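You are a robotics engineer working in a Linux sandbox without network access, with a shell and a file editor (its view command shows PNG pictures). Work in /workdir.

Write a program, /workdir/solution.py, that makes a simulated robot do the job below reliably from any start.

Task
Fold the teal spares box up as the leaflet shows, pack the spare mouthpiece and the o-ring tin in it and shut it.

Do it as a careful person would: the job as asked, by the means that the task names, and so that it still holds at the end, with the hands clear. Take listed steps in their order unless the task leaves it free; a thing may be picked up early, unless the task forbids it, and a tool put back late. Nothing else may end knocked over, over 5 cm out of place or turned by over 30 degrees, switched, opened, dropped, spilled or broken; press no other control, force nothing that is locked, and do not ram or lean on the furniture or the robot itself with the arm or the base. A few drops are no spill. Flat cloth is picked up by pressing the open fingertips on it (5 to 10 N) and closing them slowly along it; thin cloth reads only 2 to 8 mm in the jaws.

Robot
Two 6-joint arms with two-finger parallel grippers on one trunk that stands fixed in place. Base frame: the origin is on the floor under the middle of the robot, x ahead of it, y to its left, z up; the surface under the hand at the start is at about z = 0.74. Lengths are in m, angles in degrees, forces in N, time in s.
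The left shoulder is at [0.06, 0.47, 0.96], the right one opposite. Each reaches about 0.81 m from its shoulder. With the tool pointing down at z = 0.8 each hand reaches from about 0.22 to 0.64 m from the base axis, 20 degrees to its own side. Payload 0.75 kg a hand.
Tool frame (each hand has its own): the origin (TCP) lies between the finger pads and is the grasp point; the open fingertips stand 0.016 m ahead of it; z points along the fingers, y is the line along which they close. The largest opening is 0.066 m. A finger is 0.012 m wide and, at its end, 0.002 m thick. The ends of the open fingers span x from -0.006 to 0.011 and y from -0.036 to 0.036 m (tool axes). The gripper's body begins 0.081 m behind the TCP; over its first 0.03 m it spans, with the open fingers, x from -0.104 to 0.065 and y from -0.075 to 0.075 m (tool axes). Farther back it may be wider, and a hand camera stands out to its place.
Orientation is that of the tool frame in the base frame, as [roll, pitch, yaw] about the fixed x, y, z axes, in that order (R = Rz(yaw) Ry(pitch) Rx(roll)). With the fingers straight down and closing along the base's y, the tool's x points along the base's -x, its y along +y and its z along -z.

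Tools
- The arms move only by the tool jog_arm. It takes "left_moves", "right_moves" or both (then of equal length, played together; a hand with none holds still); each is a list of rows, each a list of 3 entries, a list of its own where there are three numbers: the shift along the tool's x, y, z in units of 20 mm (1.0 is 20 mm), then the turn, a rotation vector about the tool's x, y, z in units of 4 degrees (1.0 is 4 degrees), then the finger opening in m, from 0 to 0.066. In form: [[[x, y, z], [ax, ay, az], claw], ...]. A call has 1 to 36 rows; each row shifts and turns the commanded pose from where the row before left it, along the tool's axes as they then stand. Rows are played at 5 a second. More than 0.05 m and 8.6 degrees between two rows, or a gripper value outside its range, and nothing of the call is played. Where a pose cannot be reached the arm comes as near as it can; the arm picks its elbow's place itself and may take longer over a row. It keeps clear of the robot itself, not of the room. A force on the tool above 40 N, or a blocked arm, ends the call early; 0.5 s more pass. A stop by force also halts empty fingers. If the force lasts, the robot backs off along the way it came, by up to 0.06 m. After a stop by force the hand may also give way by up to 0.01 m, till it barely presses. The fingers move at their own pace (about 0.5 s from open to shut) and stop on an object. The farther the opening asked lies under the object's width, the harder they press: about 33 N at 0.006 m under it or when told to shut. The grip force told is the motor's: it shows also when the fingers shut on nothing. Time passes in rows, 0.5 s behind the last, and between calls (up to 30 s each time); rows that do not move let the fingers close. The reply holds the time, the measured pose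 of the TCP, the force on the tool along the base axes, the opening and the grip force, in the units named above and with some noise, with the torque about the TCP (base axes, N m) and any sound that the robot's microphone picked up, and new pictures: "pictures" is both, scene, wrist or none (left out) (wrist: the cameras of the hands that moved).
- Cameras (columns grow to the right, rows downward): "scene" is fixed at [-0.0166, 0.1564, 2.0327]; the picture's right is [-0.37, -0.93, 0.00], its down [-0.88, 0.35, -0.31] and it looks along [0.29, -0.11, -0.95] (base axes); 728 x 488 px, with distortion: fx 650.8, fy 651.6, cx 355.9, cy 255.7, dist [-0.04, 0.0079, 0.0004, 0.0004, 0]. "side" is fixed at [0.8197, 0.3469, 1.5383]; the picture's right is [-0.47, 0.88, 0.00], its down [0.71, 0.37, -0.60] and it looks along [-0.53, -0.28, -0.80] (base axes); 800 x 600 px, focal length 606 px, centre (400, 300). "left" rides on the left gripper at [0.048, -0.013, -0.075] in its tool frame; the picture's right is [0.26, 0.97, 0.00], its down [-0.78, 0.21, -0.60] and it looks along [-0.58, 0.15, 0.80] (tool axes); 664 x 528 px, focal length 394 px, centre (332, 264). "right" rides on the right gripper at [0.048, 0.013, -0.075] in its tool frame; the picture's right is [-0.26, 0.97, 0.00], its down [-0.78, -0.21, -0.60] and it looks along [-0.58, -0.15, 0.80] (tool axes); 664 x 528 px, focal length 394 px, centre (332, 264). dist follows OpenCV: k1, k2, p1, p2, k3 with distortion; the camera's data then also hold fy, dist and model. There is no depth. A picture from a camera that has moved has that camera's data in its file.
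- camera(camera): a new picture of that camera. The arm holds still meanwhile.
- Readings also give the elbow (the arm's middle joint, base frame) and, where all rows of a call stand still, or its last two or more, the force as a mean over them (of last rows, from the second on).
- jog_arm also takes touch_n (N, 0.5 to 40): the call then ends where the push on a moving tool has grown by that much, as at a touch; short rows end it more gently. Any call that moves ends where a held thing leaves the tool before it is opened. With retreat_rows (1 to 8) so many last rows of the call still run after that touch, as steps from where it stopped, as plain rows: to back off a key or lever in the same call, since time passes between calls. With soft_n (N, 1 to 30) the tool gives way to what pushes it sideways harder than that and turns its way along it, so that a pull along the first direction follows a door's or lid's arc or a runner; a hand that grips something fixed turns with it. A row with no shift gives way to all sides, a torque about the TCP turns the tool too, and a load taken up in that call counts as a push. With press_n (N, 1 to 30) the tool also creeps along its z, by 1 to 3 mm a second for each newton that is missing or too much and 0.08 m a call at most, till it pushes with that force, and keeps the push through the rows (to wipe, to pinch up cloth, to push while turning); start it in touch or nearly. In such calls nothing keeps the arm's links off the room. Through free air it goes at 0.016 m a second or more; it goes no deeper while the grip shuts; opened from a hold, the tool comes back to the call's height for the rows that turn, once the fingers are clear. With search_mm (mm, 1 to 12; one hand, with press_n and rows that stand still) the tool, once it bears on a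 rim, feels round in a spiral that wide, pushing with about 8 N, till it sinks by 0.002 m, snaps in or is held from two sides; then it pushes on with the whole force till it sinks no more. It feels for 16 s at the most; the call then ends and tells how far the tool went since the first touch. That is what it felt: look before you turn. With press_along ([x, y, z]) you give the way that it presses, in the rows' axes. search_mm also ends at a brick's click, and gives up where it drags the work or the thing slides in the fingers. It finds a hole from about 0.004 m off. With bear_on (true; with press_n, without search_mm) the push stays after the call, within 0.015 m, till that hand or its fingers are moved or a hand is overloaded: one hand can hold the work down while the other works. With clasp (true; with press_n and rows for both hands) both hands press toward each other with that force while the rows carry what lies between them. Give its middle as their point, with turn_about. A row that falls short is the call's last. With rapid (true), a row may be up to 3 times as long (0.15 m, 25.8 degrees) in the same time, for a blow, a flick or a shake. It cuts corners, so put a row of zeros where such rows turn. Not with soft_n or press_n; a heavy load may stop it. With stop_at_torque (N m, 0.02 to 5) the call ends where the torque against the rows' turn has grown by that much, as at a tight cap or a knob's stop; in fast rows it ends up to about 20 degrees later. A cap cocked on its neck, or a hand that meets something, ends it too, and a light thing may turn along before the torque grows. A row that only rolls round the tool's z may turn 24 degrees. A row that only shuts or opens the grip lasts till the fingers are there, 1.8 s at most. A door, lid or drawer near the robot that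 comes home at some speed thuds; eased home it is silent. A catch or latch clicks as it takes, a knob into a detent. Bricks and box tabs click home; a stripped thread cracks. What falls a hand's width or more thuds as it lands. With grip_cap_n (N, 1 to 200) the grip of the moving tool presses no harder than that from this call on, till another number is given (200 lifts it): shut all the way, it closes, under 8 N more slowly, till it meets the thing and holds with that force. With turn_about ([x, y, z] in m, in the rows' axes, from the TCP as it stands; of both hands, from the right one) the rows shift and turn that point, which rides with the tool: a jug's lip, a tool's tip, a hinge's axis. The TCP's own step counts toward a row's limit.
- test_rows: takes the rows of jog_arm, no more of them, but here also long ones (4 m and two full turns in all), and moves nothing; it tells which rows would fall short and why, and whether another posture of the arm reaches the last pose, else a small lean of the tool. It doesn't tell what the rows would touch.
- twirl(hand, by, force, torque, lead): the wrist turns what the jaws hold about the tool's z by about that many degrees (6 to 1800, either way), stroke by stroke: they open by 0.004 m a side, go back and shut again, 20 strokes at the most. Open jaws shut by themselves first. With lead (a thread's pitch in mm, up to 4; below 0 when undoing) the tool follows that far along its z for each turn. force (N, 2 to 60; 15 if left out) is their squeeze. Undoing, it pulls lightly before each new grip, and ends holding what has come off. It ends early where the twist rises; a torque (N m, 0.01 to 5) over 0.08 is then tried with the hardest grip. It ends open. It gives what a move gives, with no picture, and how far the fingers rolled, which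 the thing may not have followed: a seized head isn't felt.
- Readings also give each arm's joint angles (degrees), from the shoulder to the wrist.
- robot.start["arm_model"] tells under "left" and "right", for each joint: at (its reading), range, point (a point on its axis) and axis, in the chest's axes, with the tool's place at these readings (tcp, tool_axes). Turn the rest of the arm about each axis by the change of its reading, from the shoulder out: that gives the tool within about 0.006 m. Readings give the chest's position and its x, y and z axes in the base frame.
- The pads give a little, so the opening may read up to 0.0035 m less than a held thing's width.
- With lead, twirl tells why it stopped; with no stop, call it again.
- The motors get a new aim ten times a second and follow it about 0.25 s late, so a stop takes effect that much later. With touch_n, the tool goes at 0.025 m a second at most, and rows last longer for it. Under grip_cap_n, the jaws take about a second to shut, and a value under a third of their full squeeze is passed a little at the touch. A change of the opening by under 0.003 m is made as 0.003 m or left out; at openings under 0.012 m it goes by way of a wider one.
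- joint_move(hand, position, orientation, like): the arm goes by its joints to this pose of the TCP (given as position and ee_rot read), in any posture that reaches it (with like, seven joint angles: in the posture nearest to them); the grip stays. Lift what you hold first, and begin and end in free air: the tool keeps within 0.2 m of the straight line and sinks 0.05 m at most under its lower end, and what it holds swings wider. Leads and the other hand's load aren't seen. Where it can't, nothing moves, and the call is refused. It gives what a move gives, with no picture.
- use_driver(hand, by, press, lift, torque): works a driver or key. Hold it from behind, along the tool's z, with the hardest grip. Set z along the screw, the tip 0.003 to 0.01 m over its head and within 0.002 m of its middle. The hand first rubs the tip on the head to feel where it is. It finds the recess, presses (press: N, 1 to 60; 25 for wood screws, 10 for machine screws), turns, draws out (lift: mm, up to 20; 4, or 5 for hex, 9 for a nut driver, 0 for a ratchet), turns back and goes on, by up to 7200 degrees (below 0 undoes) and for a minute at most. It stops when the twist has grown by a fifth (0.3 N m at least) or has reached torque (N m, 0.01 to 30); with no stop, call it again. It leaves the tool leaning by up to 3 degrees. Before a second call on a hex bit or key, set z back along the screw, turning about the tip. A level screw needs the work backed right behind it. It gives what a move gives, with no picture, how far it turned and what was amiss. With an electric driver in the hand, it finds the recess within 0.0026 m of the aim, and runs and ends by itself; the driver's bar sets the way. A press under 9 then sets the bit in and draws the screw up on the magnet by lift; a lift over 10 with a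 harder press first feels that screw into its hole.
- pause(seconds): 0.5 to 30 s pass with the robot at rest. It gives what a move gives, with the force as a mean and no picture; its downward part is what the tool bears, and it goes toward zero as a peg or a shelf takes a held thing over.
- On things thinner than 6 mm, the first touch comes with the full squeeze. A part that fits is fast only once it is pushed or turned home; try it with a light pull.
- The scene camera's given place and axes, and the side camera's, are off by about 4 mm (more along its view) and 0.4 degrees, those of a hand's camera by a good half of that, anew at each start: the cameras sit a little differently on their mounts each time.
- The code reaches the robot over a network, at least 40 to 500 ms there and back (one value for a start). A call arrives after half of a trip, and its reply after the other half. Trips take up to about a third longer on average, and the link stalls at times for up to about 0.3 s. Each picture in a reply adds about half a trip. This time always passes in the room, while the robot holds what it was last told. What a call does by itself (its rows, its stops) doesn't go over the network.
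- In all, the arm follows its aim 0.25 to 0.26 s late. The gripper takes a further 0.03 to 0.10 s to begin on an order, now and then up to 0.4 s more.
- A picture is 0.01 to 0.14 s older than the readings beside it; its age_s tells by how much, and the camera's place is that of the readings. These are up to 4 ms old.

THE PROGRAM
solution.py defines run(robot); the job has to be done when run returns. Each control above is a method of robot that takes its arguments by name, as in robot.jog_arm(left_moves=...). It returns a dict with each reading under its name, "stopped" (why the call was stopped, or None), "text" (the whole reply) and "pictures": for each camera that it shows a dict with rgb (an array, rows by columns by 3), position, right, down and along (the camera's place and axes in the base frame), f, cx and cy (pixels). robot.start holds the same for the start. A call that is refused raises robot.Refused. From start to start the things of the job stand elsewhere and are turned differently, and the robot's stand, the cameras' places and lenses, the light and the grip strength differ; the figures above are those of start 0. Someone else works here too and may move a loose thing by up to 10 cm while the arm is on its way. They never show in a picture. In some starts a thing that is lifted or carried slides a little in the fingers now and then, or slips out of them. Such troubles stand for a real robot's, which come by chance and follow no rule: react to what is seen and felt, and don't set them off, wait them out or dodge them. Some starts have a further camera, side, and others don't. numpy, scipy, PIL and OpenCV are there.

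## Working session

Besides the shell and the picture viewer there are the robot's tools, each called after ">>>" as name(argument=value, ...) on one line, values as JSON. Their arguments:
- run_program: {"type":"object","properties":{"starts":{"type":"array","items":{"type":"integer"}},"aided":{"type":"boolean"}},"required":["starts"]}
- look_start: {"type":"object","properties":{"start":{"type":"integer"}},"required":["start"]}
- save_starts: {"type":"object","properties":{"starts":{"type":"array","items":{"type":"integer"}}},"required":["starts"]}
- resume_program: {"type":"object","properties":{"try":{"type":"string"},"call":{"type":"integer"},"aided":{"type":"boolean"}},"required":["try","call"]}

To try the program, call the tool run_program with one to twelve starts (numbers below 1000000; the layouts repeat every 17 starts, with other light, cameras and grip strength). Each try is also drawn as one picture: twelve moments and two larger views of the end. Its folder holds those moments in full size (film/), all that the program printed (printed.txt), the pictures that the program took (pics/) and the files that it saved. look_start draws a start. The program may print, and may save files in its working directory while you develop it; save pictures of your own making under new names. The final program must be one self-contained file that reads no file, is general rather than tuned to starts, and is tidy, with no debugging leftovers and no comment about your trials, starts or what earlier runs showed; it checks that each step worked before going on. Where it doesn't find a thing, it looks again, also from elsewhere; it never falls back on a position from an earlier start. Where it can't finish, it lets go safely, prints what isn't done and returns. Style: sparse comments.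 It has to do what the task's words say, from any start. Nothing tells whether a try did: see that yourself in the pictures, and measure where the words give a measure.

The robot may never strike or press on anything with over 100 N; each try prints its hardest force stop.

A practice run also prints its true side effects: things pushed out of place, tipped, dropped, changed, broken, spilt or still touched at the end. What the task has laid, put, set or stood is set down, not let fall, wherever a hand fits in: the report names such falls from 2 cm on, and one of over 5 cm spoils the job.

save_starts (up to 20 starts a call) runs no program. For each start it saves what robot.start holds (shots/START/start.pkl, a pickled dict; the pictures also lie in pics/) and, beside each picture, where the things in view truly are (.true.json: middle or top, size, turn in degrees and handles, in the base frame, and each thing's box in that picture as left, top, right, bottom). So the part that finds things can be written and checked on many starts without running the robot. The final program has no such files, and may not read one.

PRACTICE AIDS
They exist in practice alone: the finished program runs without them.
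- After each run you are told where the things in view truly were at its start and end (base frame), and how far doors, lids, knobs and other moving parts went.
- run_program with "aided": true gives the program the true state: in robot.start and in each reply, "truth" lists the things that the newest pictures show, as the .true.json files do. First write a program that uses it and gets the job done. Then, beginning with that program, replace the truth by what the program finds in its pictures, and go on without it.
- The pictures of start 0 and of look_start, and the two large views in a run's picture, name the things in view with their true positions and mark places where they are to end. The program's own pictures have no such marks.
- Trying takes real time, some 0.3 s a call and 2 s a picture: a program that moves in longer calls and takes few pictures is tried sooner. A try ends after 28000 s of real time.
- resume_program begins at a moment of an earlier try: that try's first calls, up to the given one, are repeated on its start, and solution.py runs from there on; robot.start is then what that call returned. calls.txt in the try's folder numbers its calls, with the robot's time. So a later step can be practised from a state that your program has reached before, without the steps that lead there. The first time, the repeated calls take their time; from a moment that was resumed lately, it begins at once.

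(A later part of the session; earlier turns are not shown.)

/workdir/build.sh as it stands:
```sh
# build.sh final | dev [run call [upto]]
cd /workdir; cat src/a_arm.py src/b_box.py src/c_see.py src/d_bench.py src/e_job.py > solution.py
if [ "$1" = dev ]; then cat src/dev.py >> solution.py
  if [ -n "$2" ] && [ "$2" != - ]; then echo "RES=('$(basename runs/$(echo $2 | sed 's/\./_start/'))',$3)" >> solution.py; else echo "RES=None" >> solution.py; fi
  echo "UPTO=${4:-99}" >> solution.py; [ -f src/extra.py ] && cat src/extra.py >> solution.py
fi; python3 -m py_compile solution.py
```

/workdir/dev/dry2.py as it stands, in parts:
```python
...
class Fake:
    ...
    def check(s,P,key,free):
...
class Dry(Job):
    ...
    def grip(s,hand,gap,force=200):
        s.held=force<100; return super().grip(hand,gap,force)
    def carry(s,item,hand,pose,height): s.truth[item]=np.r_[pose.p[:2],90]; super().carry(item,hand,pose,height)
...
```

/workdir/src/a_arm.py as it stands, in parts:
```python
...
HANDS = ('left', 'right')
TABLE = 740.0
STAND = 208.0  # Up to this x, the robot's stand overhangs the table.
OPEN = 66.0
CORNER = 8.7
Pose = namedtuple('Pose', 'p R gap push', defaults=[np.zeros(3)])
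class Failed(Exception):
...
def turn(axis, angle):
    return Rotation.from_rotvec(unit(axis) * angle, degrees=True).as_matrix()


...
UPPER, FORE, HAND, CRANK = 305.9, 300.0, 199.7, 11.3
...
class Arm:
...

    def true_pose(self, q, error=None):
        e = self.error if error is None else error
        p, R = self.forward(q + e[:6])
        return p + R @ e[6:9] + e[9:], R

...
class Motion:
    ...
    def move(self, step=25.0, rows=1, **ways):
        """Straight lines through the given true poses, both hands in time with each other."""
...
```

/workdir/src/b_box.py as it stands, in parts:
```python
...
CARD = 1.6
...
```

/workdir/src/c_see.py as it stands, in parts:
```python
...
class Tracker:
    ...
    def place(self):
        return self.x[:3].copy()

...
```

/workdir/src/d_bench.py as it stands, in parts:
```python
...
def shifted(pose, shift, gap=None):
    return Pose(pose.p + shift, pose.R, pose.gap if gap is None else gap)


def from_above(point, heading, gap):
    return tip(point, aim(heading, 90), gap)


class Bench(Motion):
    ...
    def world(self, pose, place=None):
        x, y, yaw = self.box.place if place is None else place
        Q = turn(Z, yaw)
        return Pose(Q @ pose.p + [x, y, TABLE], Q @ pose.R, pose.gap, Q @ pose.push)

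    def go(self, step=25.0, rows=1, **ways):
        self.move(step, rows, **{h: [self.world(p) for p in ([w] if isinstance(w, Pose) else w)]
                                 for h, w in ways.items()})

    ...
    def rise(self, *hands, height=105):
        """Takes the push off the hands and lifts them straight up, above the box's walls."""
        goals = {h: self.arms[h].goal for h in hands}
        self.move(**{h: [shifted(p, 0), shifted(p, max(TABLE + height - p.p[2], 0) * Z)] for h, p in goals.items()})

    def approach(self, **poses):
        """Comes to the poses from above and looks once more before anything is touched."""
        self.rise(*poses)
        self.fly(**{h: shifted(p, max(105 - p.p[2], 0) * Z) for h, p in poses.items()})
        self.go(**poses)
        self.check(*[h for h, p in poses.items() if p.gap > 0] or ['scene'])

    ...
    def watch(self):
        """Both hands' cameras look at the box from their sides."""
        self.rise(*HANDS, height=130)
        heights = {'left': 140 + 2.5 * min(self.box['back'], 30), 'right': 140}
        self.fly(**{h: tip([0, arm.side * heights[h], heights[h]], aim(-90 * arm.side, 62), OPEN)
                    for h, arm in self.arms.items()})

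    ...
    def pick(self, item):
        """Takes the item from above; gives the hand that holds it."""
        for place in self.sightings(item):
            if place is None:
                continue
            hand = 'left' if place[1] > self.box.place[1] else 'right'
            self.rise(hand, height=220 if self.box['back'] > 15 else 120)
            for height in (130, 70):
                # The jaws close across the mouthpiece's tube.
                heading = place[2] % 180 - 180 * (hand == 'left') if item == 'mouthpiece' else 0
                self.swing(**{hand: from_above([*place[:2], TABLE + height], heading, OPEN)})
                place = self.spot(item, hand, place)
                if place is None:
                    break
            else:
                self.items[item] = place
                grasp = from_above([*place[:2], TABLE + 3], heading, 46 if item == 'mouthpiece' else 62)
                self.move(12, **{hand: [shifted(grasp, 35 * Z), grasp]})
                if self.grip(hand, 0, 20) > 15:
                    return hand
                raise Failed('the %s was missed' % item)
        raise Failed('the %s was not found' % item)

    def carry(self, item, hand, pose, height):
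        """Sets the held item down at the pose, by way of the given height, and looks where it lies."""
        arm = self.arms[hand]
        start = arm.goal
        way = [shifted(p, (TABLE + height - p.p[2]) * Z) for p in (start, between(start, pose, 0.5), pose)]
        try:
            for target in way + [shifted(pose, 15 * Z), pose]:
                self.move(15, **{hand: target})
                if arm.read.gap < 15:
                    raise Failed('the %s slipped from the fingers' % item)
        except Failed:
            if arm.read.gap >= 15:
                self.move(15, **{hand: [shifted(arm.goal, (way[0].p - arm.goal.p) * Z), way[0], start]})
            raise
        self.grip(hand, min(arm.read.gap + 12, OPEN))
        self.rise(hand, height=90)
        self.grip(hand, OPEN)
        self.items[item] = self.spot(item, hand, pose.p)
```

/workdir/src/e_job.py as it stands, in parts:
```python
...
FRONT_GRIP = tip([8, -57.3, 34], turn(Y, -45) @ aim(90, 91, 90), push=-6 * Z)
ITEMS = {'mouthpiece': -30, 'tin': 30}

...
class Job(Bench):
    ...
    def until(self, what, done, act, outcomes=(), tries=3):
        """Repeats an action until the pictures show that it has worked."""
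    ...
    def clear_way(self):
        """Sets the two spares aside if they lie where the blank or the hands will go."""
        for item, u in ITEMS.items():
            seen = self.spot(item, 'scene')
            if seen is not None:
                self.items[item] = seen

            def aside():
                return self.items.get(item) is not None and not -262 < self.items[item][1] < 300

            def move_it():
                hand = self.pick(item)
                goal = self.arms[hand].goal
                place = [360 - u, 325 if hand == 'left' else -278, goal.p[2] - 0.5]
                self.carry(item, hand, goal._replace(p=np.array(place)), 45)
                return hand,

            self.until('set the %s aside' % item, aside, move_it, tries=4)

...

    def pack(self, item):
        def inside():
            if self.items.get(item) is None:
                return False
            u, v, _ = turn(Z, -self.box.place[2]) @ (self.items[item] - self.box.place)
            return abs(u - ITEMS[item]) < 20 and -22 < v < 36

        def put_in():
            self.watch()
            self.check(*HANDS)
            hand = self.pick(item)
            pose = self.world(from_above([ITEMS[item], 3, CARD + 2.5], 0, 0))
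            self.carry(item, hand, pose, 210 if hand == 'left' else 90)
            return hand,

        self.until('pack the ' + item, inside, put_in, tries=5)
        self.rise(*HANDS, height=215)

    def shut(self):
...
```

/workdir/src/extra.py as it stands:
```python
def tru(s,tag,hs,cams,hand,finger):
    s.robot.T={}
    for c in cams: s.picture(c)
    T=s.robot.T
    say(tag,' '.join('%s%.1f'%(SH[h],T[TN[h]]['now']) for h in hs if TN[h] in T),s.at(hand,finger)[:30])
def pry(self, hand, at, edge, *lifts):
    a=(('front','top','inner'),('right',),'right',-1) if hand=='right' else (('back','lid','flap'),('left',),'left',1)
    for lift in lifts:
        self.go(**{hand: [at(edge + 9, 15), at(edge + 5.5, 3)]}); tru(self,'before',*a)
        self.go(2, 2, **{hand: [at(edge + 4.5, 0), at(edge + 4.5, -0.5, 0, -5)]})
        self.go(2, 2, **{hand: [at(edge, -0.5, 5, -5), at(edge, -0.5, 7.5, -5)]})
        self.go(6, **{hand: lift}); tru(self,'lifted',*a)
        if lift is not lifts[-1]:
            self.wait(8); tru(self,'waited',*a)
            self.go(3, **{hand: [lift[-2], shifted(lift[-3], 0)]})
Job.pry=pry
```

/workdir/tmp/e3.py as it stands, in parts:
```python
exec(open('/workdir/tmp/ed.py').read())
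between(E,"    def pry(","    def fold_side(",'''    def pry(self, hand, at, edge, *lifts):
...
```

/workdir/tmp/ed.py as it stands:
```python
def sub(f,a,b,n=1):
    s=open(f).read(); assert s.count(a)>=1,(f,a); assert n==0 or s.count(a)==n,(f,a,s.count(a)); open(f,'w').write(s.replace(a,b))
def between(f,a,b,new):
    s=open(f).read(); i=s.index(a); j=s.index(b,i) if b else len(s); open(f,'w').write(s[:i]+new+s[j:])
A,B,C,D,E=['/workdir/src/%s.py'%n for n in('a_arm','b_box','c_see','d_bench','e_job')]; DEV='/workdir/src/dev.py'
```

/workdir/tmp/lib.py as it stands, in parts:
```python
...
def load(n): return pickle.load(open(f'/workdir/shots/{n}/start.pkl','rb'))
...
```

View /workdir/runs/052_start7/film.png

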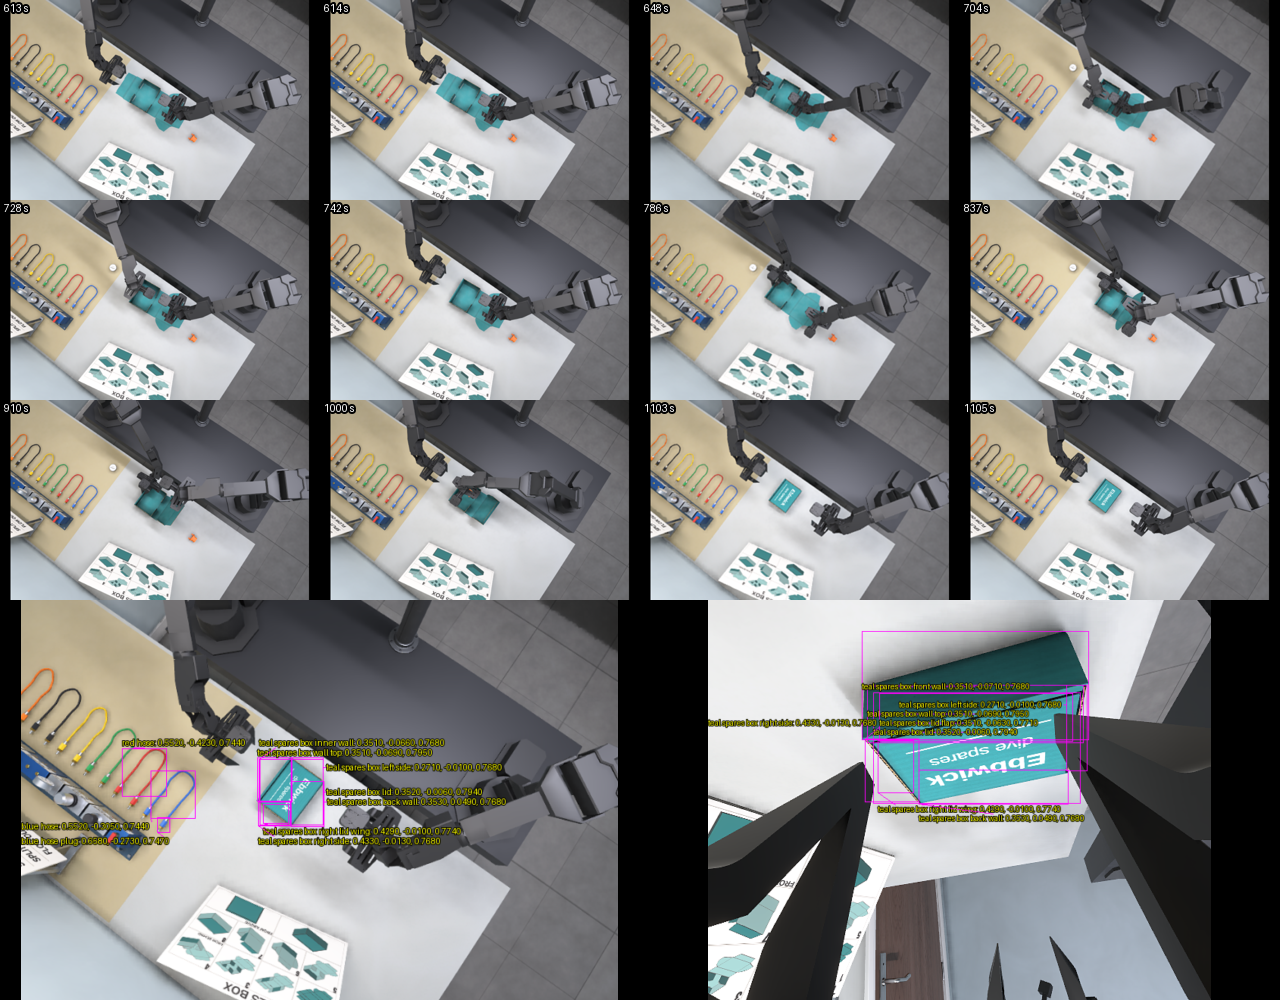

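```bash
cd /workdir; rm src/extra.py; cut -c1-150 runs/042_start4/log.txt | sed -n '/STEP 5/,/STEP 7/p'; for s in 3 4 5 6 7 8; do echo == $s; grep -e FAILED -e STOP -e TEXT -e stage -e '> lrs' runs/042_start$s/log.txt | awk '{n=substr($1,2)+0} n<260' | cut -c1-140 | grep -v 'F[+-]8\|B[+-]8'; done
```

```text
MARK STEP 5 411
#415 put_in lr [356 -12 -0.7] e(-4.7 1.8 -0.2) WT86(+2) n1 492/65
#418 spot mouthpiece left [447. 401.  82.] e[-3.  2. -2.] 
#420 spot mouthpiece left [447.1 401.6  82. ] e[-2.9  2.6 -2. ] 
   #423 STOP stopped in row 4 (left hand): the held thing left the tool; the commanded pose is now the 
#424 FAILED pack the mouthpiece the mouthpiece slipped from the fingers
#436 > lrs [356 -12 -0.7] e(-4.2 1.6 -0.2) WT86(+2) n1 748/84
#440 put_in lr [356 -12 -0.7] e(-4.6 1.8 -0.1) WT86(+2) n1 488/64
#443 spot mouthpiece left [436.7 405.6  78. ] e[-2.3  1.6 -2. ] 
#445 spot mouthpiece left [436.9 406.3  78. ] e[-2.1  2.3 -2. ] 
#456 spot mouthpiece left [305.7  -0.5  -6. ] e[ -6.3   4.5 -88. ] 
#458 > ls [355 -11 -0.9] e(-3.8 1.3 -0.1) WT86(+2) BW21 n1 300/43
MARK pack the mouthpiece 458
MARK STEP 6 459
#463 put_in lr [355 -11 -0.9] e(-3.9 1.6 -0.1) WT86(+2) n1 484/64
#466 spot tin right [ 322. -277.    0.] e[-5.  4.  0.] 
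#468 spot tin right [ 320. -277.    0.] e[-7.  4.  0.] 
#479 spot tin right [384.7  -6.9   0. ] e[-5.3  3.1  0. ] 
#481 > rs [355 -11 -0.9] e(-3.7 1.5 0.0) WT86(+3) n3 263/54
MARK pack the tin 481
MARK STEP 7 482
== 3
#69 stage s [378 -2 25.1] e(-3.3 -0.9 -0.1) n1 249/5
#78 > lrs [379 -14 25.7] e(-3.3 -0.6 -0.1) n1 595/16
#133 > lrs [380 -13 25.6] e(-3.1 -0.5 -0.1) S+88 F+-6 B+-6 n8 570/40
#162 > lrs [378 -14 25.4] e(-3.0 -0.5 -0.2) S-89 F--11 B--11 n8 497/67
#166 stage s [378 -14 25.4] e(-3.1 -0.4 -0.2) n3 141/31
#175 > lrs [344 -3 12.6] e(-2.5 -1.4 -0.2) n5 447/64
#179 stage s [344 -3 12.6] e(-2.5 -1.4 -0.2) n3 127/30
#188 > lrs [346 -11 3.0] e(-2.2 -1.1 -0.1) n5 461/65
== 4
#51 stage s [404 55 -15.0] e(-0.5 2.0 0.1) n1 214/4
#60 > lrs [377 -14 23.6] e(-1.7 2.4 -0.0) n1 605/4
#115 > lrs [378 -14 23.7] e(-1.3 2.4 0.0) S+88 F+-7 B+-7 n8 552/23
#144 > lrs [377 -15 23.5] e(-1.3 2.4 -0.0) S-90 F--12 B--12 n8 478/53
#148 stage s [377 -15 23.5] e(-1.5 2.3 -0.0) n3 111/28
#157 > lrs [347 -8 10.0] e(-1.8 1.9 -0.1) n5 499/19
#161 stage s [347 -8 10.0] e(-2.2 2.0 -0.2) n1 131/4
#170 > lrs [349 -15 2.5] e(-1.8 1.9 -0.1) n5 531/20
== 5
#51 stage s [323 50 27.8] e(-2.5 4.3 -0.3) n1 148/4
#60 > lrs [342 -18 26.2] e(-1.7 3.4 -0.3) n1 541/8
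#115 > lrs [342 -18 26.3] e(-0.9 3.0 -0.2) S+88 F+-6 B+-6 n4 547/27
#144 > lrs [341 -20 26.0] e(-1.4 2.6 -0.2) S-89 F--12 B--12 n8 511/25
#148 stage s [341 -20 26.0] e(-1.6 2.6 -0.3) n1 140/3
#157 > lrs [347 -13 0.5] e(-1.0 2.6 -0.3) S+86 n5 616/34
== 6
#51 stage s [371 -112 -0.5] e(6.4 2.5 0.2) n1 211/3
#60 > lrs [372 -18 22.5] e(5.6 2.5 0.0) n1 615/3
#115 > lrs [373 -17 22.7] e(5.5 2.3 -0.1) S+88 F+-6 B+-6 n4 630/27
#144 > lrs [372 -19 22.3] e(5.4 2.6 0.0) S-88 F--11 B--10 n4 579/26
#148 stage s [372 -19 22.3] e(5.2 2.7 -0.0) n1 168/0
#157 > lrs [353 -12 11.1] e(4.3 2.3 -0.1) n1 565/26
#161 stage s [353 -13 11.1] e(4.3 2.4 -0.1) W-2 n1 178/2
#170 > lrs [346 -13 3.8] e(3.9 2.2 -0.1) W-0 n1 589/24
== 7
#36 FAILED set the tin aside the tin was missed
#48 > lrs [384 59 -33.5] e(4.9 2.8 0.2) n1 621/3
#76 stage s [384 59 -33.6] e(5.0 3.2 0.2) BW-0 LID-0 n1 255/1
#85 > lrs [378 -12 15.1] e(3.1 2.7 0.2) n1 643/12
#89 stage s [378 -12 15.1] e(2.9 2.7 0.2) n1 252/1
#98 > lrs [376 -19 21.8] e(2.4 2.6 0.2) n1 640/6
#153 > lrs [377 -19 21.9] e(2.3 2.8 0.1) S+88 F+-6 B+-6 n4 619/27
#182 > lrs [376 -20 21.7] e(1.9 3.1 0.2) S-88 F--8 B--8 n8 530/33
#186 stage s [376 -20 21.5] e(1.3 3.1 0.2) n1 138/0
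#195 > lrs [356 -13 11.1] e(0.8 3.0 0.1) n5 534/22
#199 stage s [356 -13 11.1] e(0.7 3.3 0.0) n1 146/0
#208 > lrs [350 -13 4.3] e(0.5 2.9 0.1) n1 527/26
== 8
#51 stage s [478 -2 -10.0] e(-4.1 -1.4 0.1) n1 226/26
#60 > lrs [389 -11 18.4] e(-5.0 -1.7 0.2) n1 566/9
#64 stage s [389 -11 18.4] e(-4.8 -1.9 0.1) n1 182/4
#73 > lrs [386 -14 22.3] e(-5.1 -2.0 0.1) n1 555/14
#128 > lrs [386 -15 22.2] e(-4.5 -1.7 0.0) S+87 F+-6 B+-6 n8 528/44
#159 > lrs [387 -17 22.0] e(-5.3 -1.6 -0.2) S-88 F--9 B--9 n8 494/40
#163 stage s [387 -17 21.9] e(-5.2 -2.1 -0.1) n1 134/4
#172 > lrs [362 -7 10.4] e(-5.7 -1.8 -0.2) n5 429/68
#176 stage s [362 -7 10.3] e(-5.7 -2.1 -0.1) n3 104/25
#185 > lrs [358 -10 5.8] e(-5.6 -1.6 -0.1) n5 448/74
#189 stage s [358 -10 5.8] e(-5.8 -1.9 -0.1) n3 106/34
#198 > lrs [348 -3 3.6] e(-5.9 -2.0 -0.2) LID0(-2) n7 418/86
```

```bash
cd /workdir; python3 - <<'E'
import json,glob,cv2,numpy as np
run='runs/042_start4'
cams=[int(l.split()[0]) for l in open(run+'/calls.txt') if 'camera' in l and l.split()[0].isdigit()]
fs=[f for f in sorted(glob.glob(run+'/pics/*.png')) if not f.split('/')[-1].startswith('000')]
P=dict(zip(cams[-len(fs):],fs))
ims=[cv2.imread(P[k]) for k in (420,445,456,463)]
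cv2.imwrite('tmp/a.png',np.vstack([np.hstack(ims[:2]),np.hstack(ims[2:])]))
for f in glob.glob('shots/0/pics/*scene*.true.json'):
    t=json.load(open(f)); t=t['things'] if isinstance(t,dict) else t
    for x in t:
        if 'mouth' in x['name'] or 'tin' in x['name']: print(x)
E
tail -5 runs/042_start4/printed.txt | cut -c1-300
```

```text
{'name': 'spare mouthpiece', 'centre': [0.379, 0.291, 0.749], 'size': [0.044, 0.042, 0.018], 'yaw': 10.0, 'tilt': 0, 'foot_top_z': [0.74, 0.758], 'box': [210, 287, 236, 311]}
{'name': 'o-ring tin', 'centre': [0.393, -0.251, 0.748], 'size': [0.045, 0.045, 0.017], 'yaw': -88.0, 'tilt': 0, 'foot_top_z': [0.74, 0.757], 'box': [453, 192, 475, 215]}
shut the lid: stopped in row 7 (left hand): the force on the tool passed its limit at 40 N (the readings are from after the stop); the commanded pose is now the measured one
shut the lid: stopped in row 7 (left hand): the force on the tool passed its limit at 40 N (the readings are from after the stop); the commanded pose is now the measured one
shut the lid: stopped in row 7 (left hand): the force on the tool passed its limit at 40 N (the readings are from after the stop); the commanded pose is now the measured one
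Stopped: could not shut the lid. Not done: shut the lid.
retries: ['slide the blank into reach x2', 'latch the front wall x2', 'raise the back wall x2', 'pack the mouthpiece x2', 'shut the lid x4'] calls 561 pics 149 real 1587s cpu 75s 02:28:17
```

View /workdir/tmp/a.png

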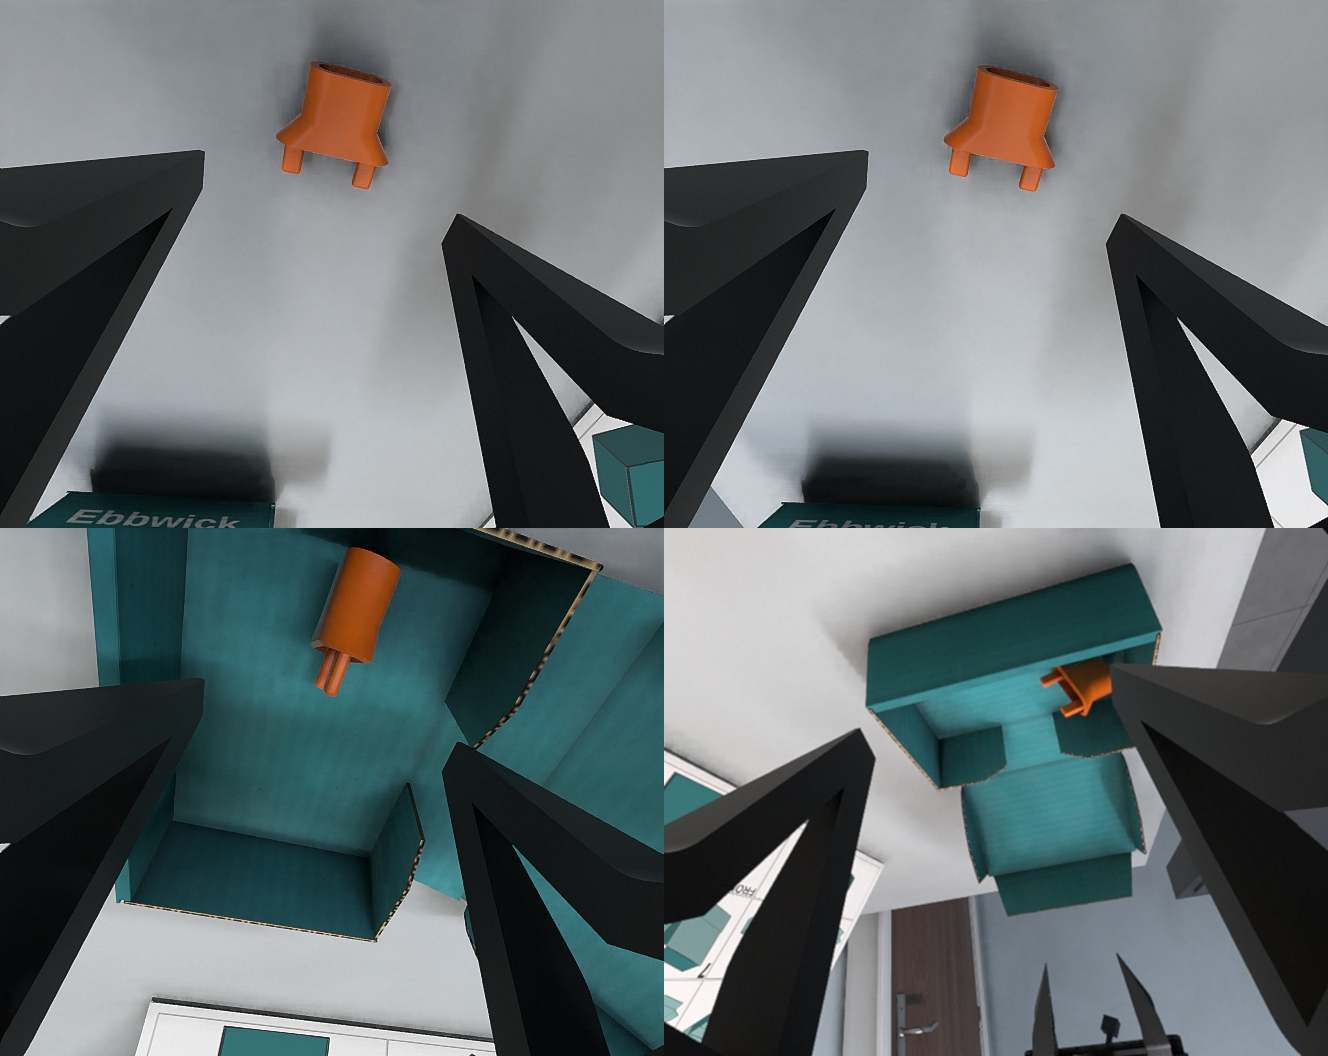

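```bash
cd /workdir; cat > tmp/e4.py <<'E'
exec(open('/workdir/tmp/ed.py').read())
between(D,"        start = arm.goal\n        way = [shifted(p, (TABLE","        self.grip(hand, min(arm.read.gap + 12","""        start, width = arm.goal, arm.read.gap
        way = [shifted(p, (TABLE + height - p.p[2]) * Z) for p in (start, between(start, pose, 0.5), pose)]
        try:
            for target in way + [shifted(pose, 22 * Z)]:
                self.move(15, **{hand: target})
                if arm.read.gap < EMPTY:
                    raise Failed('the %s slipped from the fingers' % item)
            # A thing that has rolled over in the jaws hangs lower.
            self.move(8, **{hand: shifted(pose, np.clip(width - arm.read.gap, 0, 13) * Z)})
        except Failed:
            if arm.read.gap >= EMPTY:
                self.move(15, **{hand: [shifted(arm.goal, (way[0].p - arm.goal.p) * Z), way[0], start]})
            raise
""")
sub(D,"if self.grip(hand, 0, 20) > 15:","if self.grip(hand, 0, 20) > EMPTY:")
sub(A,"OPEN = 66.0\n","OPEN, EMPTY = 66.0, 10.0\n")
between(E,"    def pack(self, item):","        self.until('pack the '","""    def pack(self, item):
        def in_box(thing):
            return turn(Z, -self.box.place[2]) @ (self.items[thing] - self.box.place)

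        def inside():
            \"\"\"In the box, and clear of where the wings and the flap will go.\"\"\"
            return self.items.get(item) is not None and (abs(in_box(item)[:2] - [0, 7]) < [47, 29]).all()

        def put_in():
            self.watch()
            self.check(*HANDS)
            taken = in_box('mouthpiece')[0] if item == 'tin' else 30
            pose = from_above([np.clip(taken - np.copysign(60, taken), -49, 49), 3, CARD + 2.5], 0, 0)
            hand = self.pick(item)
            self.carry(item, hand, self.world(pose), 210 if hand == 'left' else 90)
            return hand,

""")
sub(E,"ITEMS = {'mouthpiece': -30, 'tin': 30}","ITEMS = ('mouthpiece', 'tin')")
sub(E,"for item, u in ITEMS.items():","for item, x in zip(ITEMS, (390, 330)):")
sub(E,"place = [360 - u, 325","place = [x, 325")
E
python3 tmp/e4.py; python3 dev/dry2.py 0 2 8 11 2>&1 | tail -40
```

```text
   lift_edge.go 149 side- {'lq5': 15}
   lift_edge.rise 150 side- {'lq5': 15}
   fold.go 159 side- {'lq5': 15}
   fold.go 165 side- {'lq5': 15, 'hh': 8}
   fold.go 167 side- {'lq5': 15, 'hh': 11}
   fold.watch 168 side- {'lq5': 15}
   fold.approach 185 back ear- {'lq46': 15}
   fold.hold_down 188 back ear- {'lq46': 15}
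   fold.go 189 back ear- {'lq46': 15}
   fold. 190 back ear- {'lq46': 15}
   fold.go 191 back ear- {'lq46': 15}
   roll.go 230  {'hh': 4}
   roll.go 234  {'hh': 12}
   roll.go 241  {'hh': 5}
   fold_flap.go 361  {'lbox': 2}
   fold_flap.go 363  {'lbox': 2}
   pack.rise 402 tin {'rreach': 7}
   shut.watch 425  {'rreach': 7}
   shut.go 431  {'lbox': 0}
   shut.go 433  {'lbox': 1}
   shut.go 434  {'lbox': 1}
   shut.go 435  {'lbox': 1}
   shut.go 437  {'lbox': 1}
   shut.go 438  {'lbox': 2}
   shut.go 439  {'lbox': 0}
   shut.go 442  {'lbox': 2}
   shut.watch 444  {'lfbox': 0}
layout 2 calls 430 rows 2449 pics 118
   get_ready.approach 143 side- {'rslab': 13}
   get_ready.hold_down 144 side- {'rslab': 18}
   pry.go 129 side- {'rslab': 10}
   pry.go 130 side- {'rslab': 10}
   pry.go 131 side- {'rslab': 12}
   pry.go 132 side- {'rslab': 15}
   lift_edge.go 149 side- {'rslab': 13}
   lift_edge.rise 150 side- {'rslab': 13}
   fold.go 159 side- {'rslab': 9}
   fold.go 165 side- {'rslab': 11}
layout 8 calls 430 rows 2438 pics 118
layout 11 calls 430 rows 2396 pics 118
```

```bash
cd /workdir; cat > tmp/e5.py <<'E'
exec(open('/workdir/tmp/ed.py').read())
sub(A,"    def true_pose(self, q, error=None):",'''    def raised(self, pose, height):
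        """The pose at no less than a height above the table; drawn toward the shoulder if that is out of reach."""
        p = np.maximum(pose.p, [-np.inf, -np.inf, TABLE + height])
        w = p - HAND * pose.R[:, 2] - self.shoulder
        excess = max(1 - np.sqrt(max(590 ** 2 - w[2] ** 2, 1)) / np.hypot(*w[:2]), 0)
        return Pose(p - excess * w * [1, 1, 0], pose.R, pose.gap)

    def true_pose(self, q, error=None):''')
between(D,"        goals = {h: self.arms[h].goal for h in hands}\n","    def approach(","""        arms = [self.arms[h] for h in hands]
        self.move(**{arm.name: [shifted(arm.goal, 0), arm.raised(arm.goal, height)] for arm in arms})

""")
sub(D,"way = [shifted(p, (TABLE + height - p.p[2]) * Z) for p in (start, between(start, pose, 0.5), pose)]","way = [arm.raised(p, height) for p in (start, between(start, pose, 0.5), pose)]")
sub(D,"for target in way + [shifted(pose, 22 * Z)]:","for target in way + [arm.raised(pose, min(height, 90)), shifted(pose, 22 * Z)]:")
sub(D,"[shifted(arm.goal, (way[0].p - arm.goal.p) * Z), way[0], start]","[arm.raised(arm.goal, height), way[0], start]")
sub(E,"        self.rise(*HANDS, height=215)\n","        self.rise('left', height=215)\n")
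E
python3 tmp/e5.py; python3 dev/dry2.py 0 2>&1 | tail -12; sh build.sh dev
```

```text
   roll.go 241  {'hh': 5}
   fold_flap.go 361  {'lbox': 2}
   fold_flap.go 363  {'lbox': 2}
   shut.go 431  {'lbox': 0}
   shut.go 433  {'lbox': 1}
   shut.go 434  {'lbox': 1}
   shut.go 435  {'lbox': 1}
   shut.go 437  {'lbox': 1}
   shut.go 438  {'lbox': 2}
   shut.go 439  {'lbox': 0}
   shut.go 442  {'lbox': 2}
   shut.watch 444  {'lfbox': 0}
```

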